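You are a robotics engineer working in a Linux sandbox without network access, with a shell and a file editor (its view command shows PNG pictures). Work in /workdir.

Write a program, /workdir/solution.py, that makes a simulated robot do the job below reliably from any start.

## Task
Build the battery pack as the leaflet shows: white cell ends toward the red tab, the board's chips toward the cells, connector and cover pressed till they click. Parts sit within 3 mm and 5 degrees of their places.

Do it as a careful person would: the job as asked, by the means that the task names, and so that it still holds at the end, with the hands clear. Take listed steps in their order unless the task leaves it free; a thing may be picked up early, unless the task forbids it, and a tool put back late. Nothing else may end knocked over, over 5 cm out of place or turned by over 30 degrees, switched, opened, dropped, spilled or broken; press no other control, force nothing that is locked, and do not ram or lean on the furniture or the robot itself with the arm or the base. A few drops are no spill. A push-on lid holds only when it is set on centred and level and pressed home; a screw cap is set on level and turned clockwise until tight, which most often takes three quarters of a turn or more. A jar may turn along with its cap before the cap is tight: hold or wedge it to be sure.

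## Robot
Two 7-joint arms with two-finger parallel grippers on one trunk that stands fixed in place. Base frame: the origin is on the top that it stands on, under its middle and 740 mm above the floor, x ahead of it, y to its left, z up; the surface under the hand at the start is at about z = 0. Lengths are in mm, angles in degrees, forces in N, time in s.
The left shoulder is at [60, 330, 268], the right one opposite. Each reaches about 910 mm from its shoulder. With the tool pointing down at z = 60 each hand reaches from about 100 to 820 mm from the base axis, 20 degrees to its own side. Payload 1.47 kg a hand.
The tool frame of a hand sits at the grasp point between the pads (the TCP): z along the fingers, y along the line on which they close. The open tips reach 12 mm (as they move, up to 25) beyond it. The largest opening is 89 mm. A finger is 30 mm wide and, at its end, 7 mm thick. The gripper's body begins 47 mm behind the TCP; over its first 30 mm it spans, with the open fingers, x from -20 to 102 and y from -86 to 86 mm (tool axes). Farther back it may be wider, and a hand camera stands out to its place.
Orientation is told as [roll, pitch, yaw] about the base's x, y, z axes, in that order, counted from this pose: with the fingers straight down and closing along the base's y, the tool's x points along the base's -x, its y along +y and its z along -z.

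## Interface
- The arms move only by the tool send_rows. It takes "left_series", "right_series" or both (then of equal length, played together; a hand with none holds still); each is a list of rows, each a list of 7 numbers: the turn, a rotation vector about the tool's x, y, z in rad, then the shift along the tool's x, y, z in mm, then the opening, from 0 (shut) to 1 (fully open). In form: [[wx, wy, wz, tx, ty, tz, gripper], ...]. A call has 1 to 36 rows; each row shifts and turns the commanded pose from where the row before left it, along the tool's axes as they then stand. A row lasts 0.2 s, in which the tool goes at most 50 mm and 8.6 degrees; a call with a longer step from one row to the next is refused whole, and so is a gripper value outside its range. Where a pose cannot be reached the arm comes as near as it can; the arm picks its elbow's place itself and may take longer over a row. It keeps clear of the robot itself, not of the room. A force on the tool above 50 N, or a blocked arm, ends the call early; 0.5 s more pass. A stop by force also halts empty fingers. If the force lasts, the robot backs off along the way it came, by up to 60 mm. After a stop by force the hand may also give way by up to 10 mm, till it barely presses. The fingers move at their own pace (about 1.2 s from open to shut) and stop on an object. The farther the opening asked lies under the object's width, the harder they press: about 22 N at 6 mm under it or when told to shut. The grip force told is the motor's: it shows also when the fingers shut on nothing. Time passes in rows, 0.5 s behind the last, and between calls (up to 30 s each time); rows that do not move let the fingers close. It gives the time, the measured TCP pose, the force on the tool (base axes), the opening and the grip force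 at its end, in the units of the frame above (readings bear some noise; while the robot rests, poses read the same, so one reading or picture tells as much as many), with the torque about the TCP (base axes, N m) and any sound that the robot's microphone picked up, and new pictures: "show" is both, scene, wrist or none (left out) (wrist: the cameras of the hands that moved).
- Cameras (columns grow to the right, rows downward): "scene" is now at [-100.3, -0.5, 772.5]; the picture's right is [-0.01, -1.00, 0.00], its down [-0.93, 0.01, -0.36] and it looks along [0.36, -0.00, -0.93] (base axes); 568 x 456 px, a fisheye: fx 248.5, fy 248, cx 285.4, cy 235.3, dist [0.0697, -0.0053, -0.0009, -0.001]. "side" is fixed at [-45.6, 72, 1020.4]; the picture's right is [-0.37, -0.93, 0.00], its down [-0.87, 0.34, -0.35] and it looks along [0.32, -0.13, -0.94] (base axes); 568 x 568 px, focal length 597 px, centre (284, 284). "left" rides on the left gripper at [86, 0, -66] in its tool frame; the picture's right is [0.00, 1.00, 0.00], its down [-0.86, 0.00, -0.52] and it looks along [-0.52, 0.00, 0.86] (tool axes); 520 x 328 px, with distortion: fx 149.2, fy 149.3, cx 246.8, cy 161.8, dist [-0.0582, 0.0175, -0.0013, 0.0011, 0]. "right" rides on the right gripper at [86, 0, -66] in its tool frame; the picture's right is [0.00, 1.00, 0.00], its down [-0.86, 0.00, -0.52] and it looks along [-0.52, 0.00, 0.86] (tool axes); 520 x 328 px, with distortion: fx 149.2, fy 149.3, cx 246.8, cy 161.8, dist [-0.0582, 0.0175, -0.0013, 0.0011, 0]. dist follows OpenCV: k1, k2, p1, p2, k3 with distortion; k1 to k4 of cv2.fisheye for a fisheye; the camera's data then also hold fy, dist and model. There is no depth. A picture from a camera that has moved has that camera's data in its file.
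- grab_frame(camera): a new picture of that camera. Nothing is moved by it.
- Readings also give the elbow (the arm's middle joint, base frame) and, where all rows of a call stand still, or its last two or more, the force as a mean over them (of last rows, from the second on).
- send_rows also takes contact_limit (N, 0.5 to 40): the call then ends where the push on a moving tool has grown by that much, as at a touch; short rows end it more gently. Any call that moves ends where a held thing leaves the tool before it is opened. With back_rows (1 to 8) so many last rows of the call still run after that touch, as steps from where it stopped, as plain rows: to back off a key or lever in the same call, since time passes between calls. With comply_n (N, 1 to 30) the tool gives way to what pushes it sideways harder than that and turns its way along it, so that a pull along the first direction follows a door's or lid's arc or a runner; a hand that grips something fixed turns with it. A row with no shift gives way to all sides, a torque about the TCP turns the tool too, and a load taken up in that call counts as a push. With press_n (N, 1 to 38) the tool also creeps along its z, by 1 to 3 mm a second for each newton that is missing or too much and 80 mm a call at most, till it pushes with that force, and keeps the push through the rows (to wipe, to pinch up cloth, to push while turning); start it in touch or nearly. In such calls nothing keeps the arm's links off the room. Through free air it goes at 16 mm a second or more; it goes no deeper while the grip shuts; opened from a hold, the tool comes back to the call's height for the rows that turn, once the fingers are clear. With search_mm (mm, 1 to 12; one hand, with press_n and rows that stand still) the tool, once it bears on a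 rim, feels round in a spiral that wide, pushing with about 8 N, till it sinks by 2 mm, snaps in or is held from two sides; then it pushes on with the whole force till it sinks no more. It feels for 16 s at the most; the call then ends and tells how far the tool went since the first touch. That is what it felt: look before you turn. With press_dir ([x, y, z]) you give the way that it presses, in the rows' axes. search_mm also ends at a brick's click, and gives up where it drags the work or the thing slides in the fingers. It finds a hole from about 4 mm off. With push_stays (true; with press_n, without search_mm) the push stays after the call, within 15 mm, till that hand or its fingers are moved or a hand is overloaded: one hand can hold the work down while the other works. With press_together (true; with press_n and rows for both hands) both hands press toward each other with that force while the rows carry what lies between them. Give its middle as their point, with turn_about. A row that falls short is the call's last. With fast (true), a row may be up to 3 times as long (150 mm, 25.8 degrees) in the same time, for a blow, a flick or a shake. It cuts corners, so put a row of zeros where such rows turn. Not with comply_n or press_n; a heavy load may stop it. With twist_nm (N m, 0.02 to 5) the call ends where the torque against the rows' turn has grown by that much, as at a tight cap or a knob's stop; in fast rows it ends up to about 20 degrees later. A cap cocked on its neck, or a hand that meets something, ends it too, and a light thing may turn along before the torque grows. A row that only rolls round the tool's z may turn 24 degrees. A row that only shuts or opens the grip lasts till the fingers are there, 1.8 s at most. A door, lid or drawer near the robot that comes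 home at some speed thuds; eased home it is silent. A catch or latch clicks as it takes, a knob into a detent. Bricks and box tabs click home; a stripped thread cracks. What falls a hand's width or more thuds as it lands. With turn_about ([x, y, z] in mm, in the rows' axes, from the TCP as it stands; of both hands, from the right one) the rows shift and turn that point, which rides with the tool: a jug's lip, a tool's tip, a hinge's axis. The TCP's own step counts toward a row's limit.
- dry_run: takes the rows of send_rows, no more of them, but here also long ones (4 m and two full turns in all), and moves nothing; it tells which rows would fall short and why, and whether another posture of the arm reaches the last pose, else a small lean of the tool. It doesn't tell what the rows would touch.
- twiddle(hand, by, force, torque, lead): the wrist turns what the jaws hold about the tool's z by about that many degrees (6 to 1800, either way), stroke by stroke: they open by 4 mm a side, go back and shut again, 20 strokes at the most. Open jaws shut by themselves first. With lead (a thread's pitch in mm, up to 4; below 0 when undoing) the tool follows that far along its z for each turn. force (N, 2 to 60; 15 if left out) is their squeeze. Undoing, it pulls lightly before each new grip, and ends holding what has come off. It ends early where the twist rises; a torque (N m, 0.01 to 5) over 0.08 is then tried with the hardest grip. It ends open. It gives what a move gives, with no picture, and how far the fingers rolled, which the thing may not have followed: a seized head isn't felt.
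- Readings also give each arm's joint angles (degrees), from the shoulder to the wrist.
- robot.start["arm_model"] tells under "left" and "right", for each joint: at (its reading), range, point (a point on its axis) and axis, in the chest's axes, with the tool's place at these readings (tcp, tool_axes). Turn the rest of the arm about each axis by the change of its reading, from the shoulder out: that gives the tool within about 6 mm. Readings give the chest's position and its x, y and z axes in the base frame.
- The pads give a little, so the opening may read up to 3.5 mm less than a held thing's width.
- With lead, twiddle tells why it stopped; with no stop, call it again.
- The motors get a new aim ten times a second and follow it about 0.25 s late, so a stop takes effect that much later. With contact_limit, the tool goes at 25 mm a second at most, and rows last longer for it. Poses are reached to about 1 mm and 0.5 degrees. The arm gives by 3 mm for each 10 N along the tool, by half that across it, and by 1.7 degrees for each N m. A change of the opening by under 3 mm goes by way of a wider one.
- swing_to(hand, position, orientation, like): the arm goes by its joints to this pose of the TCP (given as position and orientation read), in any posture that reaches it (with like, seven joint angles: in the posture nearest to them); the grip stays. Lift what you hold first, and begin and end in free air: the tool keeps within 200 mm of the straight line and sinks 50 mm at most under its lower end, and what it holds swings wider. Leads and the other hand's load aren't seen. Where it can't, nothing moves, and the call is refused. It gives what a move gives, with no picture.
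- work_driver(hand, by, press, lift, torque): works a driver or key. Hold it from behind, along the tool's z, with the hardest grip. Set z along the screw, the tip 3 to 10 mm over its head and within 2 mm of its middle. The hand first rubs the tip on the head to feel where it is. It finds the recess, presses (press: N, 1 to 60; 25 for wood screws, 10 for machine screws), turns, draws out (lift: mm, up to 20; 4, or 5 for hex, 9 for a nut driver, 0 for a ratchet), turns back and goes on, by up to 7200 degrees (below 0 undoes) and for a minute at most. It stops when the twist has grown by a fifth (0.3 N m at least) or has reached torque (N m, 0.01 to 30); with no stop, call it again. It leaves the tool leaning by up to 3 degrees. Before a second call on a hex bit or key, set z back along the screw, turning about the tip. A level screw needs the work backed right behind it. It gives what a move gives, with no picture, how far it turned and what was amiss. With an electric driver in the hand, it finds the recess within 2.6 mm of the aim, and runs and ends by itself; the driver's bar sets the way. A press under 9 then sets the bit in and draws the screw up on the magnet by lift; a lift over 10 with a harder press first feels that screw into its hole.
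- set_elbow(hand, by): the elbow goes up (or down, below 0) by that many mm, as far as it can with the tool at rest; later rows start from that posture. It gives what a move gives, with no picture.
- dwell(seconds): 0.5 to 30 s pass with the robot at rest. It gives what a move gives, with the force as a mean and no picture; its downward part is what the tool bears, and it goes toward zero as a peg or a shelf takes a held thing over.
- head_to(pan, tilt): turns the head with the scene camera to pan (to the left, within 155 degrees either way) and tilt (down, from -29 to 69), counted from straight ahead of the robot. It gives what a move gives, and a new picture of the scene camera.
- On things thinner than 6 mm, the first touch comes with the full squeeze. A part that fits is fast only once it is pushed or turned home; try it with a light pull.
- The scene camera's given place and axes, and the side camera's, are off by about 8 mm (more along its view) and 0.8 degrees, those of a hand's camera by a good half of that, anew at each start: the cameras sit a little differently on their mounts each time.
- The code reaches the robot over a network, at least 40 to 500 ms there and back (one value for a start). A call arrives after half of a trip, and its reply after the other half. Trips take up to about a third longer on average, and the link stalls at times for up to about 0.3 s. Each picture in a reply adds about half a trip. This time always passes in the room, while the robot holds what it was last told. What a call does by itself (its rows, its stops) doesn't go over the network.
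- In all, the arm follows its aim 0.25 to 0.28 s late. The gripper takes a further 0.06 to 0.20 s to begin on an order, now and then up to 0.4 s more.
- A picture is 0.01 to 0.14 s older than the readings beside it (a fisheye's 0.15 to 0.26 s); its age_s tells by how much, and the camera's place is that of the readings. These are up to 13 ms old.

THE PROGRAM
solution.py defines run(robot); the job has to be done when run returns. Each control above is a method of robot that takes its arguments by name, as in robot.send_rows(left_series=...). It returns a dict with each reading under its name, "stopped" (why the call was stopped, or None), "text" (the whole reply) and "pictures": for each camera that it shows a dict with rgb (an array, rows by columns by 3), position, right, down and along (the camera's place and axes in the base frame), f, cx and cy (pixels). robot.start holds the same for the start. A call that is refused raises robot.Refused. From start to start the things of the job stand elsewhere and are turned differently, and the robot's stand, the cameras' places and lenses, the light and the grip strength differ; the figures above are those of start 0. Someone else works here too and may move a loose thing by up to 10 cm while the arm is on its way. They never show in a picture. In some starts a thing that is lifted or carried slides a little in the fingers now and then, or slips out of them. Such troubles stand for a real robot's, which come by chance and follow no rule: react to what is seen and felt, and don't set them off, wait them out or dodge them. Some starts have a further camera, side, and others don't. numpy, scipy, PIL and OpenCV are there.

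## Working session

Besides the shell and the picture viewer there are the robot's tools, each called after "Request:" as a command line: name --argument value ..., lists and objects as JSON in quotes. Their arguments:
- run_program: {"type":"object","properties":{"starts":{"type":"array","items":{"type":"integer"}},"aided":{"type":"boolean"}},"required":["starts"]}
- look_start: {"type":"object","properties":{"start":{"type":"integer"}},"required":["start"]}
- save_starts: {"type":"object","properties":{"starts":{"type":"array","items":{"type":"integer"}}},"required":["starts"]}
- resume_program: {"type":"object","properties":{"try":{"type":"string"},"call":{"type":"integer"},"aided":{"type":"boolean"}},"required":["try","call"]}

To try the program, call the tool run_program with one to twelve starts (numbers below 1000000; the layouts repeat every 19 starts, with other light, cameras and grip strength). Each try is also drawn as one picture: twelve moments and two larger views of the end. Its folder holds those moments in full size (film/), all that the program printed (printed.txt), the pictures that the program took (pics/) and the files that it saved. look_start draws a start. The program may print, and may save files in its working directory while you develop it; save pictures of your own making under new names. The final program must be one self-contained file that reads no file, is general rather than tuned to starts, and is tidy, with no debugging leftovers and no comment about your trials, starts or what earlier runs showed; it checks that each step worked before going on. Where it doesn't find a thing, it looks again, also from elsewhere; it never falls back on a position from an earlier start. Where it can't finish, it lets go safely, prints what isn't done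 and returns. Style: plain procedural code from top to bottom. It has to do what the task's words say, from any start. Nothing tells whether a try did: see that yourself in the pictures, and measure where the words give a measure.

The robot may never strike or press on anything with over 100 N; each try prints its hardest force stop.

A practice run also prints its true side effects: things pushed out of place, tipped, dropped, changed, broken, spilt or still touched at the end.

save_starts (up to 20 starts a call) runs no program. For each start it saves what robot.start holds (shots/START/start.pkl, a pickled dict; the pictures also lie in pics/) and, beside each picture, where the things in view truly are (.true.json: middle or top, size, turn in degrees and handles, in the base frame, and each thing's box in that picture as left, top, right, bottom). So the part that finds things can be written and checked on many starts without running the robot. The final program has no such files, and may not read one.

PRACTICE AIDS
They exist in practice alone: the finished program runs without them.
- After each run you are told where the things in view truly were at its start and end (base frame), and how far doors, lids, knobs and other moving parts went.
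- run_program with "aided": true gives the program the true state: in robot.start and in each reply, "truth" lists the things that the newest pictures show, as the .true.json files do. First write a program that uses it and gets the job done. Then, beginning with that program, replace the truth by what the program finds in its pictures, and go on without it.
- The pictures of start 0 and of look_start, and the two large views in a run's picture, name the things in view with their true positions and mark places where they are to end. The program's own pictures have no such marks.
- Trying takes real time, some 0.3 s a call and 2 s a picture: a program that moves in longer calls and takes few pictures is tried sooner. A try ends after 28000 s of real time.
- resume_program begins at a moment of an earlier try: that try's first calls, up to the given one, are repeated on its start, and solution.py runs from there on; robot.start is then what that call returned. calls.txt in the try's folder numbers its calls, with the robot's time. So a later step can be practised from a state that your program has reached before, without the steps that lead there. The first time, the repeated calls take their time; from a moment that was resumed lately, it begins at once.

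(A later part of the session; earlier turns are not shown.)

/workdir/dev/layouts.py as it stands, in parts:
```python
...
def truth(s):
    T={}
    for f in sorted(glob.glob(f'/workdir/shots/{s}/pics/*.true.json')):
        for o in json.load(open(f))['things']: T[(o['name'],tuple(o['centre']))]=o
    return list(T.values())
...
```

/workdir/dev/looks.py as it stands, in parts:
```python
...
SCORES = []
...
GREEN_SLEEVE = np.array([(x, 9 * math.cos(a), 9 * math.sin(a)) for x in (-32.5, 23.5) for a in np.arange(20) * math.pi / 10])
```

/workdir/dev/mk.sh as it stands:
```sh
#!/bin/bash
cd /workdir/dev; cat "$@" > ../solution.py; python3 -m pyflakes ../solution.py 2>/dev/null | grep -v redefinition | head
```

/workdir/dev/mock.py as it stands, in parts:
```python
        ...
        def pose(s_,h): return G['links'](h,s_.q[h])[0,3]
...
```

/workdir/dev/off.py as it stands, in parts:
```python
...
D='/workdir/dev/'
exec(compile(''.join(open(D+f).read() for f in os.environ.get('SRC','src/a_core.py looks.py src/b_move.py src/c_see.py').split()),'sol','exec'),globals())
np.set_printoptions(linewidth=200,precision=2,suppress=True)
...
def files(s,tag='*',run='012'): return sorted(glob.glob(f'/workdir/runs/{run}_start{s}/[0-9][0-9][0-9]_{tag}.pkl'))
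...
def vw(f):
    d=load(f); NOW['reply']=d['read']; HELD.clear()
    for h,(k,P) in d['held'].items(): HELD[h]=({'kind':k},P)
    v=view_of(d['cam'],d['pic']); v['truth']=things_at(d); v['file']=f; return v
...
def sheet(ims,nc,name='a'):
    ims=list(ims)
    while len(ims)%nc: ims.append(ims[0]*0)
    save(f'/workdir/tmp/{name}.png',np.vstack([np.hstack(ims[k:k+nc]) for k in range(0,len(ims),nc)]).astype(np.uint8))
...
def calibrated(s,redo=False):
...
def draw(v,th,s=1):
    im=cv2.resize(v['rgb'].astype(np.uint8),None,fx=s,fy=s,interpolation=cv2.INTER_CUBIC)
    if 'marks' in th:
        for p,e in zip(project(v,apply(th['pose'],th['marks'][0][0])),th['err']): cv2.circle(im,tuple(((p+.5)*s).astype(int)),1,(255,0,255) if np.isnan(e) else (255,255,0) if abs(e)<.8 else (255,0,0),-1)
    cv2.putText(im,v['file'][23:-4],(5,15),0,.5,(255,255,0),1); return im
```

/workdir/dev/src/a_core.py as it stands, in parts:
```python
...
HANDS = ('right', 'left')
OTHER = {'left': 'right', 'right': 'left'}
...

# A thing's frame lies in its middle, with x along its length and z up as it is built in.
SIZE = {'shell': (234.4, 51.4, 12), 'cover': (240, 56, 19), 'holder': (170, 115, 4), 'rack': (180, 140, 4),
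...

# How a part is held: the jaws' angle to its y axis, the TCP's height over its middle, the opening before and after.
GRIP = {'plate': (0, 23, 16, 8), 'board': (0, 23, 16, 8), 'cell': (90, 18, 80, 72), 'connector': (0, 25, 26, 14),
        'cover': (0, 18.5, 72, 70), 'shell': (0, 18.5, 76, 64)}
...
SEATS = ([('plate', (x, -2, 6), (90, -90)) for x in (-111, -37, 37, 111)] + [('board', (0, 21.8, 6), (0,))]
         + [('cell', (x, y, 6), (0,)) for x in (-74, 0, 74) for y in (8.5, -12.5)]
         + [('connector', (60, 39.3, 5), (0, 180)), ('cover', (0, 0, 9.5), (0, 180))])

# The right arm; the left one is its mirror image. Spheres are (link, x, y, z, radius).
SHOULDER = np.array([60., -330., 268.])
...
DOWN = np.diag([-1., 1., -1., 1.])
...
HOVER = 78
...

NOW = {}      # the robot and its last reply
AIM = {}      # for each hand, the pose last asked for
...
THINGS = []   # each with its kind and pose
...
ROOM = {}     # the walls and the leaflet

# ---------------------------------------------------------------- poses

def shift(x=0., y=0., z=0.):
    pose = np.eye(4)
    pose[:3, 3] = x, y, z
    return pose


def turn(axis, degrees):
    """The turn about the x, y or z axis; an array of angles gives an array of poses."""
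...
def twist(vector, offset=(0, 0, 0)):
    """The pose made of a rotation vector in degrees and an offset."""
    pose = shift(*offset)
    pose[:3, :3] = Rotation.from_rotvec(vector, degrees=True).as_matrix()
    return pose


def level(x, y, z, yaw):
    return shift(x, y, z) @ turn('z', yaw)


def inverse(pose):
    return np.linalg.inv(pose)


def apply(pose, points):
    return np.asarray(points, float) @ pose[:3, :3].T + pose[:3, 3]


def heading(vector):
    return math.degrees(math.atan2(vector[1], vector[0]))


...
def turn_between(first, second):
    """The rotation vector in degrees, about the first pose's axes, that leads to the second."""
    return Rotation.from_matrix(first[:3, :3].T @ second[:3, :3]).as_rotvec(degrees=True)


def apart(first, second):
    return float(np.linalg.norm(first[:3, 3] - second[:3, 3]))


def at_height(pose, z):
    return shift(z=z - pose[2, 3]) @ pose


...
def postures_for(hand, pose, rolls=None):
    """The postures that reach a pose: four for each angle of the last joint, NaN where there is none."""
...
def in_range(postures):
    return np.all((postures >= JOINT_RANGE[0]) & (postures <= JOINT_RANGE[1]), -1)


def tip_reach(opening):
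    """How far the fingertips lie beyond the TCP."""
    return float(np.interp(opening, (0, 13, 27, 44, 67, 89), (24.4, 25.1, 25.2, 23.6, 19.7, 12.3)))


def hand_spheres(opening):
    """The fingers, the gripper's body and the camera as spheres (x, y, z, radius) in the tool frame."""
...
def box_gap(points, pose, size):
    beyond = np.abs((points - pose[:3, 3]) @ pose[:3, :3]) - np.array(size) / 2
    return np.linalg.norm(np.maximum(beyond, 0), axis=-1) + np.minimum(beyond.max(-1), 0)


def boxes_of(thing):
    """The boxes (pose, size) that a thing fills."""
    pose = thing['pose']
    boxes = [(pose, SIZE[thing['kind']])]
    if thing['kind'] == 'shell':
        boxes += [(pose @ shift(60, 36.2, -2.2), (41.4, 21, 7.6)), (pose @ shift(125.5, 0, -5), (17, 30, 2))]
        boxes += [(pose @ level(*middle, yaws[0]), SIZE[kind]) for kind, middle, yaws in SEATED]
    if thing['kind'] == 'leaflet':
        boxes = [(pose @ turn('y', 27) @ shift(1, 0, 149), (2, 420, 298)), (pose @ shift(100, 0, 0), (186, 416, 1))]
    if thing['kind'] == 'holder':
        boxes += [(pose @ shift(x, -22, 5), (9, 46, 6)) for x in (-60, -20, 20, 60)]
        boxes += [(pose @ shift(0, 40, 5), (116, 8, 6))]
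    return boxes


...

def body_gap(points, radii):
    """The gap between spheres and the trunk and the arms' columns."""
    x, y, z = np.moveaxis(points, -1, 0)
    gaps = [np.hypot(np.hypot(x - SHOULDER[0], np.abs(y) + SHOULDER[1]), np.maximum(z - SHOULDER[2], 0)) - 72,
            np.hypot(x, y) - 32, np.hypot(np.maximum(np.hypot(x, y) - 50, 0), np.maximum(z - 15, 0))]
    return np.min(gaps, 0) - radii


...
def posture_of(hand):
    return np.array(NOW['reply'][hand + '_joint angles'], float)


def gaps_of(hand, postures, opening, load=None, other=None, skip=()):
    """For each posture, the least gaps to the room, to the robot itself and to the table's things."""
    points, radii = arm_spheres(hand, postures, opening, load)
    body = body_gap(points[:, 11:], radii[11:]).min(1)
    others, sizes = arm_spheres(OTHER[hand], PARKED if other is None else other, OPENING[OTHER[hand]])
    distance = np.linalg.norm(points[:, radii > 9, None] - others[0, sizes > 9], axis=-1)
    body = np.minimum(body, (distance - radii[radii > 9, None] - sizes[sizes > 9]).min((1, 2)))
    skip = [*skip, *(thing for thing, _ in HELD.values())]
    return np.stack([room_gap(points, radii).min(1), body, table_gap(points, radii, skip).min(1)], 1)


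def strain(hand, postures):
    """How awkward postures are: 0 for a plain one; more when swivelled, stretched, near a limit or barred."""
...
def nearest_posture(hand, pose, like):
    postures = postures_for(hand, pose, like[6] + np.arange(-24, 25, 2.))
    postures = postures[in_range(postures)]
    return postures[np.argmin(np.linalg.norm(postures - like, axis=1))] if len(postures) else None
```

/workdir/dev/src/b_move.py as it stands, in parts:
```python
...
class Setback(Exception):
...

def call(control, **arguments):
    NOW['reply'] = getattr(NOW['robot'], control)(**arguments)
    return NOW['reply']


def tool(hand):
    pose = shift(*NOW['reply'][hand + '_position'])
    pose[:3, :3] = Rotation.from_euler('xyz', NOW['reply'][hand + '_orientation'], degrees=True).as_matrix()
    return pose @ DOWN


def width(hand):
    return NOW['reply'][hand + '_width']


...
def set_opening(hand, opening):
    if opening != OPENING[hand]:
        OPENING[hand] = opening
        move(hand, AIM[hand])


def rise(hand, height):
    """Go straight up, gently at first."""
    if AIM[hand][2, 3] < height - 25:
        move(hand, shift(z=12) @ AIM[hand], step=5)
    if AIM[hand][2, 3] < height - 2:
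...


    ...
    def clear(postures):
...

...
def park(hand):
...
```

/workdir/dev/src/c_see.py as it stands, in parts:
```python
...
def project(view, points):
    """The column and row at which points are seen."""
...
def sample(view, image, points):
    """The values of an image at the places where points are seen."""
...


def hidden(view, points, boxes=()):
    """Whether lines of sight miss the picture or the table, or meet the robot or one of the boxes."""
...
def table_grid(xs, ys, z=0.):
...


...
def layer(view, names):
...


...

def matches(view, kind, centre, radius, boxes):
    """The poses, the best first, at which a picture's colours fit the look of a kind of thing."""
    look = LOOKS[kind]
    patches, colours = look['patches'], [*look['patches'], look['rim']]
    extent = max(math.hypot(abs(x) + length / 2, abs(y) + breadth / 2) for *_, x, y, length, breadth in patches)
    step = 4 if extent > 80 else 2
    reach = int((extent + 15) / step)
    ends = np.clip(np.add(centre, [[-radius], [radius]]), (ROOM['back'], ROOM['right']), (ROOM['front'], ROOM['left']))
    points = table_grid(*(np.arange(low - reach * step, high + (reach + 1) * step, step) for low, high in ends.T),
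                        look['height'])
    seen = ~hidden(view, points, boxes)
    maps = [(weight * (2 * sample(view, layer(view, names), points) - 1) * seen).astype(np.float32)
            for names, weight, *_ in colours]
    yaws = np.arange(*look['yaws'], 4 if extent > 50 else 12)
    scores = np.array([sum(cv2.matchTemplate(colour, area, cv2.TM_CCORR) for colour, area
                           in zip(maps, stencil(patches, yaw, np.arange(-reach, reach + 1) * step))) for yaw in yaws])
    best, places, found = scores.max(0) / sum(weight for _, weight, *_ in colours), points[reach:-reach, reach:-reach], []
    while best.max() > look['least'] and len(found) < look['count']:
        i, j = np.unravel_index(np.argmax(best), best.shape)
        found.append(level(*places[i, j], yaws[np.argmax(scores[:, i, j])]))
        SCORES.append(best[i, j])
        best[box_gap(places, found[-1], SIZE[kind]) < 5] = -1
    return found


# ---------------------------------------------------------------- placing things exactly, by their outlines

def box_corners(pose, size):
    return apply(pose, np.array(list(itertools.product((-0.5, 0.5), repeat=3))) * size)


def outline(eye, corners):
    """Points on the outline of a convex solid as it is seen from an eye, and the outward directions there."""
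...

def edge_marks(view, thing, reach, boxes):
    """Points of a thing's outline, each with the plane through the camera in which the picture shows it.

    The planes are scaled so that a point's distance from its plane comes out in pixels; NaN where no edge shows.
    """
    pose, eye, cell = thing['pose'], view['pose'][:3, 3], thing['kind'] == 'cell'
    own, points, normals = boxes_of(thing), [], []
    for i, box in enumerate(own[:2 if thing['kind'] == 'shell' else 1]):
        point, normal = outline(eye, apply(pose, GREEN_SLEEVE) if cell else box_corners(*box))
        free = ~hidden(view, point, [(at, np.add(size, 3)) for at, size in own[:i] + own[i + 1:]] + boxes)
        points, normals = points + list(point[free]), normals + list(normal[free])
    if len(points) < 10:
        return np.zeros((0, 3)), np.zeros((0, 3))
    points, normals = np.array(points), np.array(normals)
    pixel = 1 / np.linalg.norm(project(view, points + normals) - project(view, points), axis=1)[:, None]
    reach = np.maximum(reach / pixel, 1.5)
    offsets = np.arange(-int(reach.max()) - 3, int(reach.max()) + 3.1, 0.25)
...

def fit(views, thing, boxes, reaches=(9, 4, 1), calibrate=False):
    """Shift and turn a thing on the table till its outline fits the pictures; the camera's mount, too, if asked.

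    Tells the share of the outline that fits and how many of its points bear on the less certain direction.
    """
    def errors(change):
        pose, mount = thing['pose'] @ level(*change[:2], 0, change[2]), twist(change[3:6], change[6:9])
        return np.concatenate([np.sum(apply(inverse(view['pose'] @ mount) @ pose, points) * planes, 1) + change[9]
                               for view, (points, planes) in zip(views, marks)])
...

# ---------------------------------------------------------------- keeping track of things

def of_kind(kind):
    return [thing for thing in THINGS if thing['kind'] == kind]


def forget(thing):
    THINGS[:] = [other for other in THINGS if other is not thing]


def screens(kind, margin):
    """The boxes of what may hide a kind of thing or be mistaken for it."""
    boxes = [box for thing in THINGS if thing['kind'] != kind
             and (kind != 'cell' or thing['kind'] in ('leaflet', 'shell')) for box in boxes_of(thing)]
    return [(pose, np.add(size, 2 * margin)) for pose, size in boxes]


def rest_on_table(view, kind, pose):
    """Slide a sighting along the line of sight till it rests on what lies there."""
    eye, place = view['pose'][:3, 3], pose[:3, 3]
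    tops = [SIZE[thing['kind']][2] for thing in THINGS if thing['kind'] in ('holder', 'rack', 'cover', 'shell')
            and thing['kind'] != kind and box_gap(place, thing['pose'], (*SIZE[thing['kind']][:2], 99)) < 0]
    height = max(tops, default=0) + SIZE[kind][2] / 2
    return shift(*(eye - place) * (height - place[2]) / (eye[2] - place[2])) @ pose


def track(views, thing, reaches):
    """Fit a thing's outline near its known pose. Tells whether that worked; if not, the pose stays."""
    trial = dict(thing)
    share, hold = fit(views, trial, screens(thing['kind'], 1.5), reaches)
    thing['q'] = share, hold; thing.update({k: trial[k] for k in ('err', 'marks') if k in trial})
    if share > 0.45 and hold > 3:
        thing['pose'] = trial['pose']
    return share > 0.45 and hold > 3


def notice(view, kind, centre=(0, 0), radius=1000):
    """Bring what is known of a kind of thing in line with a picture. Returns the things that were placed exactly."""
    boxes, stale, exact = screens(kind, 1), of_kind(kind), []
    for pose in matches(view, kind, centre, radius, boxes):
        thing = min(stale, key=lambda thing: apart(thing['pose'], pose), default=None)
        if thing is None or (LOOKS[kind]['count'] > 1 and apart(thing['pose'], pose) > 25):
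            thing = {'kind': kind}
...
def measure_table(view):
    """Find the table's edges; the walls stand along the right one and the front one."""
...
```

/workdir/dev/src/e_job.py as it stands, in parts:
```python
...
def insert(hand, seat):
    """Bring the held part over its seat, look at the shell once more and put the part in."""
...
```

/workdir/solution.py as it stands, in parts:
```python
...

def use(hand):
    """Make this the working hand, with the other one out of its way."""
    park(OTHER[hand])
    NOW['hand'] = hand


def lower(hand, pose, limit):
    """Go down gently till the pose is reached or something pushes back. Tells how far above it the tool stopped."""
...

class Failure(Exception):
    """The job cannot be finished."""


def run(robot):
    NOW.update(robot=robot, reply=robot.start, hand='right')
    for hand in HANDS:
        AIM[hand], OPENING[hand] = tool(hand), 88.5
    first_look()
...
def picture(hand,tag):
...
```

```bash
cd /workdir/dev; python3 - <<'E'
s=open('src/c_see.py').read()
s=s.replace('''def edge_marks(''','''def sleeve_outline(eye, pose):
    """The same for the green sleeve of a cell: its two flanks and the near halves of its two rims."""
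    _, y, z = apply(inverse(pose), eye)
    around = np.r_[np.repeat((-1, 1), 30), np.tile(np.linspace(-0.6, 0.6, 12), 2)]
    angles = math.atan2(z, y) + around * math.acos(min(9 / math.hypot(y, z), 1))
    along = np.r_[np.tile(np.linspace(-30, 21, 30), 2), np.repeat((-32.5, 23.5), 12)]
    radial = np.c_[0 * angles, np.cos(angles), np.sin(angles)]
    points, normals = apply(pose, 9 * radial + np.outer(along, (1, 0, 0))), radial @ pose[:3, :3].T
    rims = np.cross(np.cross(np.outer(along[60:], pose[:3, 0]), normals[60:]), points[60:] - eye)
    normals[60:] = rims / np.linalg.norm(rims, axis=1, keepdims=True)
    return points, normals


def edge_marks(''')
s=s.replace("point, normal = outline(eye, apply(pose, GREEN_SLEEVE) if cell else box_corners(*box))","point, normal = sleeve_outline(eye, pose) if cell else outline(eye, box_corners(*box))")
open('src/c_see.py','w').write(s)
E
sed -i '/GREEN_SLEEVE/d' looks.py; cat > /tmp/s.py <<'E'
import sys; sys.path.insert(0,'/workdir/dev')
from off import *
ims=[];R=[]
for s in (20,24,26,29,31,32,33,36,37):
    W,_=calibrated(s); THINGS[:]=[dict(t) for t in W if t['kind'] not in('plate','board')]+[{'kind':'leaflet','pose':ROOM['leaflet']}]; L=ROOM['leaflet']
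    v=vw(files(s)[0]); measure_table(v); T=list(THINGS)
    for f in files(s,'view')+files(s,'cal')[::4]:
        v=vw(f); THINGS[:]=[dict(t) for t in T]
        for t in of_kind('cell'):
            P=t['pose']
            if not hidden(v,apply(P,[(-32,0,0),(32,0,0)]),screens('cell',1)).any() and apart(P,v['pose'])<400 and track([v],t,(4,1)): R.append([*(inverse(P)@t['pose'])[:2,3],*t['q']])
        THINGS[:]=[dict(t) for t in T]; c=of_kind('connector')
        if not c: continue
        c=c[0]['pose']; SCORES.clear(); notice(v,'connector',tool(v['camera'])[:2,3],250)
        for t in of_kind('connector'):
            if apart(t['pose'],c)>8 and SCORES:
                print(f[23:],SCORES,t['q'],t['pose'][:2,3]); im=draw(v,t); cv2.circle(im,tuple(project(v,t['pose'][:3,3]).astype(int)),20,(255,0,0)); ims.append(im)
R=np.array(R); print(len(R),np.median(R,0),np.percentile(abs(R),[50,90,99],0)); sheet(ims[:6],3)
E
export OMP_NUM_THREADS=1; python3 /tmp/s.py
```

```text
26/014_view.pkl [np.float32(0.5035148)] (np.float64(0.6857142857142857), np.float64(0.878001251812887)) [582.66 298.8 ]
32/003_view.pkl [np.float32(0.6163489)] (np.float64(0.5333333333333333), np.float64(0.5603311216518793)) [ 311.51 -536.35]
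36/002_view.pkl [np.float32(0.50310403)] (np.float64(0.6857142857142857), np.float64(1.9817725953807583e-07)) [ 422.66 -579.6 ]
36/003_view.pkl [np.float32(0.60519004)] (np.float64(0.5348837209302325), np.float64(8.520957747512191e-09)) [ 237.45 -582.52]
36/015_view.pkl [np.float32(0.5741502)] (np.float64(0.6486486486486487), np.float64(2.7950687852881643e-08)) [297.65 664.32]
37/014_view.pkl [np.float32(0.5696428)] (np.float64(0.48), np.float64(0.8696051802545981)) [484.56 520.77]
37/015_view.pkl [np.float32(0.53449523)] (np.float64(0.38333333333333336), np.float64(1.522849031419934e-07)) [317.42 524.59]
116 [-0.08  0.01  0.82 11.52] [[ 0.82  0.68  0.82 11.52]
 [ 3.    1.71  0.87 12.59]
 [ 4.2   2.82  0.98 18.15]]
```

View /workdir/tmp/a.png

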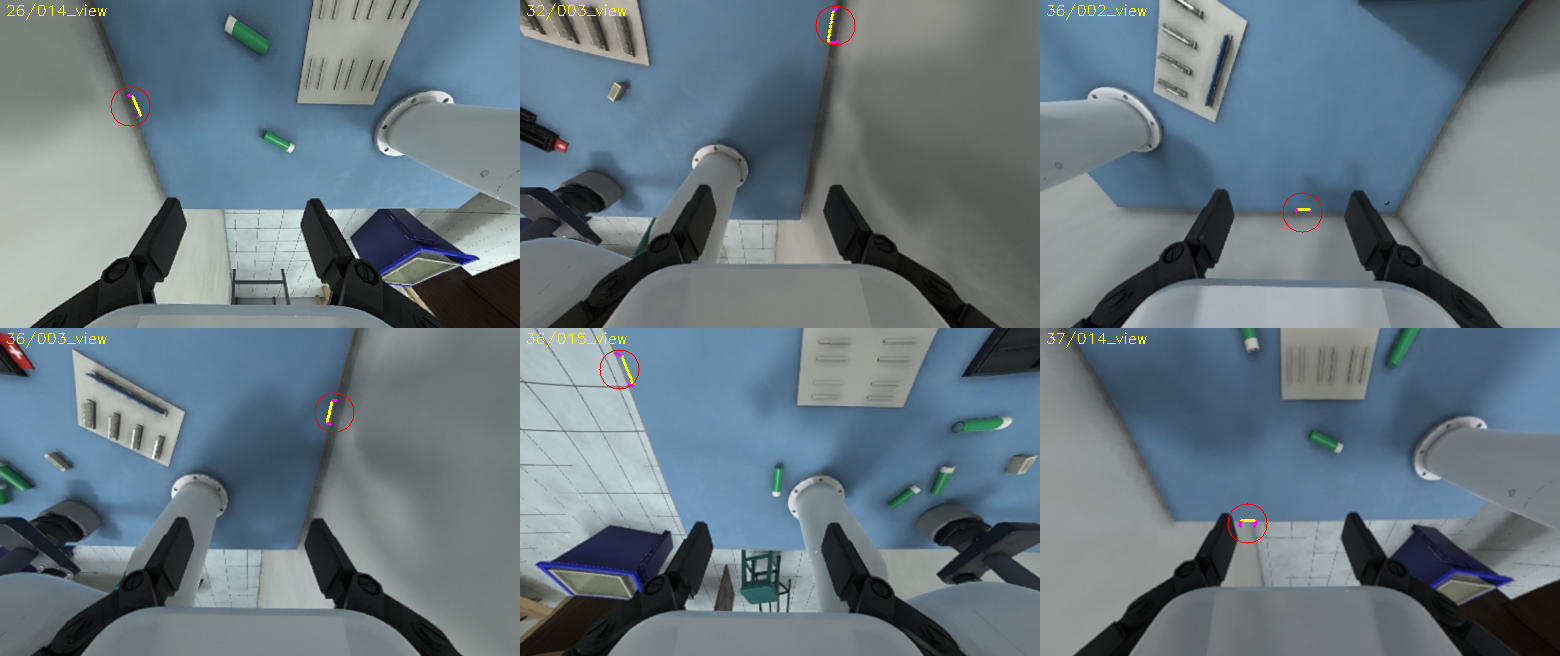

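```bash
cd /workdir/dev; grep -h "insert conn\|insert cover\|more" ../runs/012_start{33,32,37}/log.txt | cut -c1-170 | head -14; grep -h -o "'heard'.\{0,80\}" -r ../runs/011_start9/*.txt | head -2; cat ex9.py | head -60
```

```text
 352.5 insert connector short 1.0 None [-0.1, 0.8, 1.3]
 355.1    more 3 0.8999999999999986 None [-3.9, -0.5, 7.5]
 356.4    more 4.5 0.7000000000000028 None [-4.8, -1.4, 12.0]
 357.8    more 6 0.6000000000000014 None [-3.0, -3.4, 15.4]
 380.7 insert cover short -0.1 snap [-1.6, -2.6, 6.3]
 403.2 insert connector short 1.3 None [-0.8, 0.8, 1.6]
 405.8    more 3 0.8999999999999986 None [-1.9, 3.4, 11.6]
 407.2    more 4.5 0.7000000000000028 None [-2.8, 5.5, 17.8]
 408.7    more 6 0.5 None [-3.0, 6.9, 19.6]
 435.4 insert cover short 6.5 snap [-0.5, 0.2, -1.0]
 363.2 insert connector short 0.9 None [-2.7, 3.0, 6.4]
 364.3    more 3 0.7999999999999972 None [-2.1, 1.8, 6.6]
 365.8    more 4.5 0.5 None [-3.0, 4.2, 11.9]
 367.2    more 6 0.5 None [-3.0, 5.4, 12.9]
'heard', 'snap')]
'heard', 'snap')]

def run7(robot):
    NOW.update(robot=robot, reply=robot.start, hand='right')
    for hand in HANDS: AIM[hand], OPENING[hand] = tool(hand), 88.5
    first_look()
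    for hand in HANDS: park(hand)
    survey(); rng=np.random.default_rng(int(abs(robot.start['left_position'][0]*10+robot.start['right_wrist_force'][0]*1000+robot.start['left_wrist_force'][1]*70000)))
    out=[]; h='left'; n=0
    while n<110:
        k=rng.integers(3); c=np.array([(60,330),(0,0),(60,-330)][k],float)
        a=rng.uniform(*[(-150,100),(-70,110),(10,120)][k]); u=np.array([math.cos(math.radians(a)),math.sin(math.radians(a)),0])
        R=turn('z',rng.uniform(0,360))@turn('y',rng.choice([0,0,0,25,-25,40,-40]))@DOWN; z=rng.uniform(55,80); op=rng.choice([16,28,80])
        q=None
        for r in range(110,260,10):
            P=shift(*c,z)@shift(*(u*r))@R; f=approach(h,P,op)
            if f and f[0]<14 and gaps_of(h,f[1],op)[0,1]>45: q=f[1]; break
        if q is None: continue
        n+=1
        try: set_opening(h,op); travel(h,q)
        except Setback:
            out.append(('refused',k,op,q,None,'')); park(h); continue
        move(h,P)
        if apart(tool(h),P)>3: out.append(('start',k,op,posture_of(h),None,NOW['reply']['text'])); continue
        for j in range(9):
            move(h,shift(*(-u*10))@AIM[h],step=5)
            if apart(tool(h),shift(*(-u*10*(j+1)))@P)>3: break
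        out.append(('blocked' if j<8 else 'free',k,op,posture_of(h),q,extra(NOW['reply'])))
        pickle.dump(out,open('probe.pkl','wb'))
        move(h,shift(*(u*5))@AIM[h]); AIM[h]=tool(h) if apart(tool(h),AIM[h])>3 else AIM[h]; move(h,P)
        log('back',apart(tool(h),P))
def extra(r):
    t=r['text'].split('\n'); i=[k for k,l in enumerate(t) if l.startswith('head pan')][0]
    return ' | '.join(l for l in t[i+1:] if not l.startswith(('truth',)))[:400]

def run8(robot):
    NOW.update(robot=robot, reply=robot.start, hand='right')
    for hand in HANDS: AIM[hand], OPENING[hand] = tool(hand), 88.5
    first_look()
    for hand in HANDS: park(hand)
    survey()
    # thing frame: x length, z = top edge, y = normal; A comes along the normal, B from the top edge
    for name,across,along,opA,opB,dB in (('plate',90,0,40,16,23),('board',0,40,18,16,23),('conn',90,0,36,20,25)):
        best=None
        gA0=turn('x',-90)@turn('z',across)@shift(x=0)@shift(z=tip_reach(opA)-1.2)@DOWN
        for fa,fb,sg,yaw,roll in itertools.product((0,180),(0,180),(1,-1),(0,180),(45,30,60)):
            gA=shift(x=sg*along)@turn('x',-90)@turn('z',across+fa)@shift(z=tip_reach(opA)-1.2)@DOWN; gB=turn('z',fb)@shift(z=dB)@DOWN
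            T=level(340,0,130,yaw)@turn('x',roll)
            A,B=('left','right') if yaw==0 else ('right','left')
            OPENING[A],OPENING[B]=opA,opB
            qs=[]
            for h,g in((A,gA),(B,gB)):
                Q=postures_for(h,T@g); Q=Q[in_range(Q)]
                if len(Q): qs.append(Q[np.argmin(strain(Q))])
            if len(qs)<2: continue
            pa,ra=arm_spheres(A,qs[0],opA); pb,rb=arm_spheres(B,qs[1],opB)
            gap=(np.linalg.norm(pa[0][ra>11,None]-pb[0][rb>11],axis=-1)-ra[ra>11,None]-rb[rb>11]).min()
            c=strain(np.array(qs)).sum()-min(gap,40)/3
            if best is None or c<best[0]: best=(c,gap,A,B,qs,T@gA,T@gB,(fa,fb,sg,yaw,roll))
        c,gap,A,B,qs,PA,PB,info=best; log(name,c,gap,info,A,qs)
        OPENING[A]=OPENING[B]=88; set_opening(A,opA); set_opening(B,opB)
```

```bash
cd /workdir/dev; python3 - <<'E'
import re
s=open('src/a_core.py').read()
a=s.index("# A thing's frame lies"); b=s.index("# How a part is held")
s=s[:a]+'''# A thing's frame lies in its middle, with x along its length and z up; the leaflet's lies in its foot.
SIZE = {'leaflet': (193, 420, 0), 'shell': (234.4, 51.4, 12), 'cover': (240, 56, 19), 'holder': (170, 115, 4),
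        'rack': (180, 140, 4), 'plate': (40, 3, 18), 'board': (110, 2, 18), 'cell': (65, 18, 18),
        'connector': (36, 10, 16)}
FIXTURES = ('leaflet', 'shell', 'cover', 'holder', 'rack')

# How things look from above: patches (colours, weight, x, y, length, breadth), and the colours and weight of a rim.
LOOKS = {
    'leaflet': ([('pale dark green red', 1, 60, 0, 120, 420), ('pale', 0.5, 6, 0, 12, 420),
                 ('table dark green', 0.7, -8, 0, 16, 420), ('table', 0.4, 30, 235, 60, 40),
                 ('table', 0.4, 30, -235, 60, 40)], ('table', 0)),
    'shell': ([('dark green navy', 1, 0, 0, 234, 51), ('red', 0.25, 126, 0, 14, 28),
               ('dark pale', 0.15, 60, 36, 41, 21)], ('table', 0.5)),
    'cover': ([('dark', 0.4, 90, 0, 60, 56), ('dark', 0.4, -90, 0, 60, 56), ('pale', 0.4, 0, 0, 100, 32),
               ('pale dark', 0.1, 0, 0, 240, 56)], ('table', 0.4)),
    'holder': ([('pale', 1, 0, 0, 170, 115), ('navy dark table', 0.25, 0, 40, 110, 8)], ('table', 0.7)),
    'rack': ([('pale green', 1, 0, 0, 180, 140)], ('table', 0.7)),
    'cell': ([('green', 1, -4.5, 0, 56, 15), ('pale', 0.2, 28, 0, 9, 15)], ('table pale dark', 0.3)),
    'connector': ([('pale dark', 1, 0, 0, 36, 10)], ('table', 1))}

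'''+s[b:]
s=s.replace("""# The right arm; the left""","""# The holder's slots, likewise.
SLOTS = [('plate', (x, -22, 11), 90) for x in (-60, -20, 20, 60)] + [('board', (0, 40, 11), 0)]

# The right arm; the left""")
a=s.index("NOW = {}"); b=s.index("# ---------------------------------------------------------------- poses")
s=s[:a]+'''NOW = {}      # the robot, its last reply, the working hand, the clicks heard
AIM = {}      # for each hand, the pose last asked for
OPENING = {}  # for each hand, the opening last asked for
HELD = {}     # for each hand that holds something, the thing and its pose in the tool frame
BARRED = []   # hands with postures that did not work
MOUNT = {}    # for each camera, its pose on what carries it
TINT = {}     # for each camera, the colour in which it sees the table
ROOM = {}     # the table's edges
THINGS = []   # what lies on the table, each with its kind and pose
LOAD = {}     # for the holder and the shell, the parts in it: (kind, middle, yaw)


'''+s[b:]
a=s.index("def boxes_of"); b=s.index("def body_gap")
s=s[:a]+'''def of_kind(kind):
    return [thing for thing in THINGS if thing['kind'] == kind]


def boxes_of(thing):
    """The boxes (pose, size) that a thing fills, with what is in it."""
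    kind, pose = thing['kind'], thing['pose']
    boxes = [(pose, SIZE[kind])]
    if kind == 'leaflet':
        leaning = pose @ turn('y', 27)
        boxes = [(leaning @ shift(1, 0, 149), (2, 420, 298)), (leaning @ shift(1, 0, 200), (2, 470, 240)),
                 (pose @ shift(100, 0, 0), (186, 416, 1))]
    if kind == 'shell':
        boxes += [(pose @ shift(60, 36.2, -2.2), (41.4, 21, 7.6)), (pose @ shift(125.5, 0, -5), (17, 30, 2))]
    if kind == 'holder':
        boxes += [(pose @ level(x, y, 5, yaw), np.add(SIZE[part], (6, 6, -12))) for part, (x, y, _), yaw in SLOTS]
    return boxes + [(pose @ level(*middle, yaw), SIZE[part]) for part, middle, yaw in LOAD.get(kind, ())]


def table_gap(points, radii, skip=()):
    """The gap between spheres and the table with all that lies on it."""
    gap = points[..., 2].copy()
    low = points[..., 2] - radii < 70
    near, least = points[low], gap[low]
    for thing in THINGS:
        if thing['kind'] != 'leaflet' and not any(thing is other for other in skip):
            for pose, size in boxes_of(thing):
                least = np.minimum(least, box_gap(near, pose, size))
    gap[low] = least
    return gap - radii


def room_gap(points, radii):
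    """The gap between spheres and the walls and the leaflet, which may stand anywhere along the wall till found."""
    found = of_kind('leaflet')
    foot, half = (found[0]['pose'], SIZE['leaflet'][1] / 2) if found else (shift(ROOM['front'] - 225), 1000)
    depth, across, z = np.moveaxis(apply(inverse(foot), points), -1, 0)
    beyond = np.stack([0.454 * z - 0.891 * depth, np.abs(across) - half, z - 270], -1)
    leaflet = np.linalg.norm(np.maximum(beyond, 0), axis=-1) + np.minimum(beyond.max(-1), 0)
    return np.minimum(leaflet, np.minimum(points[..., 1] - ROOM['right'], ROOM['front'] - points[..., 0])) - radii


'''+s[b:]
s=s.replace("    skip = [*skip, *(thing for thing, _ in HELD.values())]\n","")
s=s.replace("'cell': (90, 18, 80, 72)","'cell': (90, 18, 78, 72)")
open('src/a_core.py','w').write(s)

s=open('src/b_move.py').read()
s=s.replace('''def call(control, **arguments):
    NOW['reply'] = getattr(NOW['robot'], control)(**arguments)
''','''class Failure(Exception):
    """The job cannot be finished."""


def call(control, **arguments):
    NOW['reply'] = getattr(NOW['robot'], control)(**arguments)
    NOW['clicks'] += any(word in str(NOW['reply'].get('heard')) for word in ('snap', 'click'))
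''')
s+='''

def use(hand):
    """Make this the working hand, with the other one out of its way."""
    park(OTHER[hand])
    NOW['hand'] = hand
'''
open('src/b_move.py','w').write(s)

s=open('src/c_see.py').read()
s=s.replace("TABLE[","TINT[")
a=s.index("def matches"); b=s.index("# ---------------------------------------------------------------- placing things")
s=s[:a]+'''def matches(view, kind, centre, radius, boxes):
    """Where a picture's colours fit the look of a kind of thing, the best place first.

    Each match has a score from -1 to 1, a pose, and whether the picture tells which way round the thing lies.
    """
    patches, rim = LOOKS[kind]
    extent = max(math.hypot(abs(x) + length / 2, abs(y) + breadth / 2) for *_, x, y, length, breadth in patches)
    step = 4 if kind in FIXTURES else 2
    reach = int((extent + 15) / step)
    offsets = np.arange(-reach, reach + 1) * step
    ends = np.clip(np.add(centre, [[-radius], [radius]]), (ROOM['back'], ROOM['right']), (ROOM['front'], ROOM['left']))
    points = table_grid(*(np.arange(low + offsets[0], high + offsets[-1] + 1, step) for low, high in ends.T),
                        SIZE[kind][2] / 2)
    seen = ~hidden(view, points, boxes) / sum(weight for _, weight, *_ in [*patches, rim])
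    maps = [(weight * (2 * sample(view, layer(view, names), points) - 1) * seen).astype(np.float32)
            for names, weight, *_ in [*patches, rim]]
    yaws = np.arange(-8, 9, 4) if kind == 'leaflet' else np.arange(0, 360, 4 if extent > 50 else 12)
    scores = np.array([sum(cv2.matchTemplate(colour, area, cv2.TM_CCORR)
                           for colour, area in zip(maps, stencil(patches, yaw, offsets))) for yaw in yaws])
    best, places, found = scores.max(0), points[reach:-reach, reach:-reach], []
    while best.max() > 0.3 and len(found) < (8 if kind == 'cell' else 3):
        i, j = np.unravel_index(np.argmax(best), best.shape)
        k = np.argmax(scores[:, i, j])
        pose = level(*places[i, j], yaws[k])
        found.append((best[i, j], pose, best[i, j] > scores[k - len(yaws) // 2, i, j] + 0.06))
        best[box_gap(places, pose, SIZE[kind]) < 5] = -1
    return found


'''+s[b:]
a=s.index("# ---------------------------------------------------------------- keeping track")
s=s[:a]+'''# ---------------------------------------------------------------- keeping track of things

def forget(thing):
    THINGS[:] = [other for other in THINGS if other is not thing]


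def screens(kind, margin=1.5):
    """The boxes of what may hide a kind of thing or be mistaken for it."""
    boxes = [box for thing in THINGS if thing['kind'] != kind for box in boxes_of(thing)
             if kind != 'cell' or thing['kind'] == 'leaflet' or box[1] is SIZE['cell']]
    return [(pose, np.add(size, 2 * margin)) for pose, size in boxes]


def laid_down(view, kind, pose):
    """Slide a sighting along the line of sight till it rests on what lies there."""
    eye, place = view['pose'][:3, 3], pose[:3, 3]
    tops = [SIZE[thing['kind']][2] for thing in THINGS if kind not in FIXTURES and thing['kind'] in FIXTURES
            and box_gap(place, thing['pose'], (*SIZE[thing['kind']][:2], 99)) < 0]
    height = max(tops, default=0) + SIZE[kind][2] / 2
    return shift(*(eye - place) * (height - place[2]) / (eye[2] - place[2])) @ pose


def track(view, thing, reaches=(8, 4, 1)):
    """Fit a thing's outline near its known pose. Tells whether that worked; if not, the pose stays."""
    trial = dict(thing)
    shares, hold = fit([view], trial, reaches)
    if shares[0] > 0.5 and hold > 3:
        thing.update(pose=trial['pose'], rough=view['camera'] not in HANDS)
    return shares[0] > 0.5 and hold > 3


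def notice(view, kind, centre, radius):
    """Bring what is known of a kind of thing in line with a picture. Returns the things that were placed exactly."""
    boxes, stale, exact = screens(kind), of_kind(kind), []
    for score, pose, decided in matches(view, kind, centre, radius, boxes):
        thing = min(stale, key=lambda thing: apart(thing['pose'], pose), default=None)
        near = thing is not None and apart(thing['pose'], pose) < (20 if kind == 'cell' else 50)
        if near and not decided and thing['pose'][:3, 0] @ pose[:3, 0] < 0:
            pose = pose @ turn('z', 180)
        sighting = {'kind': kind, 'pose': laid_down(view, kind, pose), 'rough': True}
        fitted = track(view, sighting, (16, 8, 4, 1) if kind in FIXTURES else (8, 4, 1))
        if not fitted and score < 0.65:
            continue
        if thing is None or (kind == 'cell' and not near):
            THINGS.append(thing := sighting)
        elif fitted or not near or thing['rough']:
            thing.update(sighting)
        stale = [other for other in stale if other is not thing]
        exact += [thing] * bool(fitted)
        if kind != 'cell':
            break
    for thing in stale:
        points = apply(thing['pose'], np.linspace((-0.5, 0, 0), (0.5, 0, 0), 7) * SIZE[kind])
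        if math.dist(thing['pose'][:2, 3], centre) < radius - 15 and not hidden(view, points, boxes).any():
            forget(thing)
    return exact


def measure_table(view):
    """Find the table's edges, erring inward; walls stand along the right one and the front one."""
    xs, ys = np.arange(-400, 1000, 4), np.arange(-1000, 1000, 4)
    points = table_grid(xs, ys)
    blue = (sample(view, layer(view, 'table'), points) > 0.5) & ~hidden(view, points)
    blue = cv2.morphologyEx(blue.astype(np.uint8), cv2.MORPH_OPEN, np.ones((9, 9), np.uint8))
    xs, ys = xs[blue.sum(1) > 25], ys[blue.sum(0) > 20]
    ROOM.update(back=xs[0] + 20, front=xs[-1] - 20, right=ys[0] + 20, left=ys[-1] - 20)
'''
a=s.index("def fit("); b=s.index("# ---------------------------------------------------------------- keeping track")
s=s[:a]+'''def fit(views, thing, reaches, calibrate=False):
    """Shift and turn a thing on the table till its outline fits the pictures; the camera's mount, too, if asked.

    Tells for each picture the share of the outline that fits, and how many points hold the less certain direction.
    """
    def errors(change):
        change = np.r_[change, np.zeros(10 - len(change))]
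        pose, mount = thing['pose'] @ level(*change[:2], 0, change[2]), twist(change[3:6], change[6:9])
        return [np.sum(apply(inverse(view['pose'] @ mount) @ pose, points) * planes, 1) + change[9]
                for view, (points, planes) in zip(views, marks)]

    boxes = screens(thing['kind'])
    for reach in reaches:
        marks = [edge_marks(view, thing, reach, boxes) for view in views]
        shown = np.isfinite(np.concatenate(errors([])))
        if shown.sum() < 10:
            return [0] * len(views), 0
        change = least_squares(lambda change: np.r_[np.concatenate(errors(change))[shown], change / 10],
                               np.zeros(10 if calibrate else 3), loss='cauchy', f_scale=0.25 + reach / 10).x
        fitting = [np.abs(error) < 0.8 for error in errors(change)]
        thing['pose'] = thing['pose'] @ level(*change[:2], 0, change[2])
        for view in views if calibrate else ():
            view['pose'] = view['pose'] @ twist(change[3:6], change[6:9])
    normals = np.vstack([planes[fits] @ view['pose'][:2, :3].T for view, (_, planes), fits in zip(views, marks, fitting)])
    normals /= np.linalg.norm(normals, axis=1, keepdims=True)
    return [fits.sum() / max(len(fits), 1) for fits in fitting], np.linalg.eigvalsh(normals.T @ normals)[0]


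'''+s[b:]
open('src/c_see.py','w').write(s)
E
cat > src/d_plan.py <<'E'


# ---------------------------------------------------------------- planning

def approach(hand, pose, opening, skip=(), load=None):
    """The cost of coming down on a tool pose and the posture above it; None if it cannot be done."""
    spheres = hand_spheres(opening)
    points, radii = apply(pose, spheres[:, :3]), spheres[:, 3]
    if min(room_gap(points, radii).min(), body_gap(points, radii).min(), table_gap(points, radii, skip).min() + 1) < 0:
        return None
    postures = postures_for(hand, pose)
    postures = postures[in_range(postures)]
    postures = postures[np.argsort(strain(hand, postures))]
    for batch in (postures[:3], postures[3:40]):
        if not len(batch):
            break
        gaps = gaps_of(hand, batch, opening, load, skip=skip)
        costs = strain(hand, batch) + np.maximum((15, 20, 0.8) - gaps, 0) @ (0.4, 0.5, 5)
        costs[np.any(gaps < (0, 0, -1), 1)] = np.inf
        for i in np.argsort(costs)[:3]:
            if costs[i] == np.inf or (len(batch) == 3 and gaps[i, 1] < 10):
                break
            above = nearest_posture(hand, at_height(pose, max(HOVER, pose[2, 3])), batch[i])
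            if above is not None and np.abs(above - batch[i]).max() < 25:
                if np.all(gaps_of(hand, above, opening)[0, :2] > 0):
                    return costs[i], above
    return None


def grip_of(across, height, opening, lean=0, along=0, roll=0):
    """A grip from above, as the tool's pose in the thing's frame."""
    start, end = turn('z', across) @ shift(x=along), shift(z=height) @ DOWN
    return {'pose': start @ turn('x', roll) @ turn('y', lean) @ end, 'upright': start @ end, 'opening': opening,
            'cost': abs(lean) / 6 + abs(along) / 12 + abs(roll) / 5}


def fitting_grips(kind, leans=(0,)):
    """The grips with which a part can go to its seat."""
    across, height, opening = GRIP[kind][:3]
    return [grip_of(across + flip, height, opening, lean) for lean in leans for flip in (0, 180)]


def fetching_grips(kind):
    """The grips with which a part can be put elsewhere on the table."""
    if kind != 'cell':
        return fitting_grips(kind)
    return fitting_grips(kind, (0, 20, -20, 40, -40)) + [
        grip_of(flip, 21.5, 28, lean, along, roll) for flip in (0, 180) for along in (0, 27, -27)
        for lean, roll in ((0, 0), (20, 0), (-20, 0), (40, 0), (-40, 0), (0, 12), (0, -12))]


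def pick_ways(things, grips):
    """The ways to pick one of these things up, the best first."""
    ways = []
    for thing, hand, grip in itertools.product(things, HANDS, grips):
        found = approach(hand, thing['pose'] @ grip['pose'], grip['opening'], [thing])
        if found:
            cost = found[0] + grip['cost'] + (hand != NOW['hand'])
            ways.append({'thing': thing, 'hand': hand, 'grip': grip, 'above': found[1], 'cost': cost})
    return sorted(ways, key=lambda way: way['cost'])


def seat_way(hand, grip, seat, shell):
    """The best way to bring a part to its seat: the cost, the posture above it, the tool in the shell's frame."""
    kind, middle, yaws = seat
    ways = []
    for yaw in yaws:
        local = level(*middle, yaw) @ grip
        found = approach(hand, shell @ local, GRIP[kind][3], THINGS)
        if found:
            ways.append((*found, local))
    return min(ways, key=lambda way: way[0], default=None)


def direct_way(things, seat, leans=(0,)):
    """The best way for one hand to take one of these things straight to the seat."""
    best = {'cost': math.inf}
    for way in pick_ways(things, fitting_grips(seat[0], leans)):
        if way['cost'] >= best['cost']:
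            break
        found = seat_way(way['hand'], way['grip']['upright'], seat, of_kind('shell')[0]['pose'])
        if found and way['cost'] + found[0] < best['cost']:
            best = {**way, 'cost': way['cost'] + found[0]}
    return best


def shell_is_handy(pose):
    """Whether both hands reach the outermost seats of a shell at this pose with ease."""
    for seat, hand in itertools.product((SEATS[0], SEATS[3], SEATS[-2]), HANDS):
        found = seat_way(hand, fitting_grips(seat[0])[0]['pose'], seat, pose)
        if not found or found[0] > 9:
            return False
    return True


def free_spots(thing, margin):
    """Poses on the open table at which a thing has room, the nearest first."""
    size, pose = np.array(SIZE[thing['kind']]), thing['pose']
    rim = np.array([(x, y, 0) for x in np.linspace(-0.5, 0.5, int(size[0] / 20) + 3) * size[0]
                    for y in np.linspace(-0.5, 0.5, 3) * size[1]])
    if thing['kind'] == 'shell':
        rim = np.vstack([rim, [(134, y, 0) for y in (-15, 15)], [(x, 47, 0) for x in (40, 60, 80)]])
    places = table_grid(range(180, 500, 20), range(-400, 401, 20), size[2] / 2).reshape(-1, 3)
    spots = []
    for yaw in range(-90, 91, 15 if thing['kind'] == 'shell' else 45):
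        axes = turn('z', heading(pose[:3, 0]) + yaw)
        points = places[:, None] + apply(axes, rim)
        gaps = np.minimum(room_gap(points, 50), body_gap(points, 70))
        for other in THINGS:
            if other is not thing:
                for box in boxes_of(other):
                    gaps = np.minimum(gaps, box_gap(points, *box))
        spots += [(np.linalg.norm(place - pose[:3, 3]) + abs(yaw), shift(*place) @ axes)
                  for place in places[gaps.min(1) > margin]]
    return [spot for _, spot in sorted(spots, key=lambda pair: pair[0])]


def nearest_way(hand, choices, like):
    """Of some tool poses in free air, each with a cost of its own, the posture that is easiest to take."""
    ways = []
    for cost, pose in choices:
        found = approach(hand, pose, OPENING[hand], load=HELD.get(hand))
        if found and found[0] < 12:
            ways.append((cost + found[0] + np.abs(found[1] - like).max() / 50, found[1]))
    return min(ways, key=lambda way: way[0], default=(0, None))[1]


def lookout(hand, point, distance):
    """A posture from which the hand's camera sees a point of the table from about this far, or None."""
    choices = []
    for yaw, lean in itertools.product(range(0, 360, 45), (0, 20)):
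        pose = level(*point, 0, yaw) @ turn('y', lean) @ DOWN
        pose = pose @ shift(*-(MOUNT[hand][:3, 3] + distance * np.array([-0.34, 0, 0.94])))
        sight = np.linspace(apply(pose, MOUNT[hand][:3, 3]), (*point, 10), 12)
        if pose[2, 3] > 60 and body_gap(sight, 15).min() > 0:
            choices.append((lean / 20, pose))
    return nearest_way(hand, choices, posture_of(hand))
E
cat > src/e_job.py <<'E'


# ---------------------------------------------------------------- looking

def look(hand):
    move(hand, AIM[hand], show='wrist')
    return view_of(hand, NOW['reply']['pictures'][hand])


def survey():
    """Look over the table with the head's camera, and measure the table."""
    ROOM.update(back=-400, front=1000, right=-1000, left=1000)
    view = view_of('scene', call('head_to', pan=0, tilt=69)['pictures']['scene'])
    measure_table(view)
    return view


def look_down_on(point):
    """A view of a point of the table from well above, by whichever hand can; None if neither can."""
    first = NOW['hand'] if HELD else 'left' if point[1] > 0 else 'right'
    for hand in [first] if HELD else [first, OTHER[first]]:
        posture = lookout(hand, point, 280)
        if posture is not None:
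            with contextlib.suppress(Setback):
                use(hand)
                travel(hand, posture)
                return look(hand)
    return None


def missing(kind):
    """How many things of a kind are not accounted for."""
    count = sum(not thing['rough'] for thing in of_kind(kind)) + sum(thing['kind'] == kind for thing, _ in HELD.values())
    count += sum(part[0] == kind for load in LOAD.values() for part in load)
    return max(sum(seat[0] == kind for seat in SEATS), 1) - count


def search(kinds, near=None):
    """Look from place to place, first about where a thing last was, till nothing of these kinds is missing."""
    points = [(400, -80), (380, -350), (150, -440), (120, -130), (120, 130), (150, 440), (400, 350), (400, 80)]
    if near is not None:
        points = [near + offset for offset in ((0, 0), (-80, 0), (0, 100), (0, -100))] + sorted(
            points, key=lambda point: math.dist(point, near))
    for point in points:
        wanted = [kind for kind in kinds if missing(kind) > 0]
        view = look_down_on(point) if wanted else None
        for kind in wanted if view else ():
            notice(view, kind, point, 250)


def the(kind):
    if not of_kind(kind):
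        search([kind])
    if not of_kind(kind):
        raise Failure(f'the {kind} is not to be found')
    return of_kind(kind)[0]


def lose_sight(thing):
    """Look for a thing that is not where it was."""
    forget(thing)
    search([thing['kind']], thing['pose'][:2, 3])
    raise Setback(f'the {thing["kind"]} was not where it was last seen')


def look_closely(hand, thing):
    """Place a thing exactly, and what lies next to it."""
    view, kind, place = look(hand), thing['kind'], thing['pose'][:3, 3]
    for other in THINGS:
        if other is not thing and min(box_gap(place, *box) for box in boxes_of(other)) < 80:
            track(view, other, (4, 1))
    if kind in FIXTURES:
        found = track(view, thing)
    else:
        found = any(other is thing for other in notice(view, kind, place[:2], 130))
    if not found:
        lose_sight(thing)
    return view


def watch_shell(hand, like):
    """Go to where the camera sees the whole shell, in a posture like the given one, and place the shell exactly."""
    shell = the('shell')
    stand = shell['pose'] @ shift(z=HOVER - 6)
    choices = [(0, stand @ turn('z', yaw) @ DOWN @ shift(-45)) for yaw in (90, -90)]
    choices += [(3, stand @ turn('z', yaw) @ DOWN @ shift(25, y)) for yaw in (0, 180) for y in (85, -85)]
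    posture = nearest_way(hand, choices, like)
    carry(hand, like if posture is None else posture)
    return look_closely(hand, shell)


def calibrate(hand):
    """Find how the camera sits on the hand, from pictures of the shell from all sides."""
    use(hand)
    shell, postures = the('shell'), []
    for yaw, x, z, lean, roll in ((90, 45, 78, 0, 0), (45, 0, 130, 20, 0), (0, -30, 78, 0, 0), (315, 0, 90, 0, 20),
                                  (270, 0, 78, 0, 0), (225, 0, 130, 20, 0), (180, -30, 78, 0, 0), (135, 0, 90, 0, -20)):
        pose = shell['pose'] @ turn('z', yaw) @ shift(x, 0, z - 6) @ turn('y', lean) @ turn('x', roll) @ DOWN
        found = approach(hand, pose, OPENING[hand])
        postures += [found[1]] if found and found[0] < 7 else []
    views = []
    for posture in sorted(postures, key=lambda posture: -posture[6] * np.sign(posture_of(hand)[6])):
        with contextlib.suppress(Setback):
            travel(hand, posture)
            views.append(look(hand))
    if len(views) < 4:
        raise Setback(f'the {hand} camera got too few pictures of the shell')
    trial = dict(shell)
    if min(fit(views, trial, (18, 12, 6, 3, 1, 1), calibrate=True)[0]) < 0.55:
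        lose_sight(shell)
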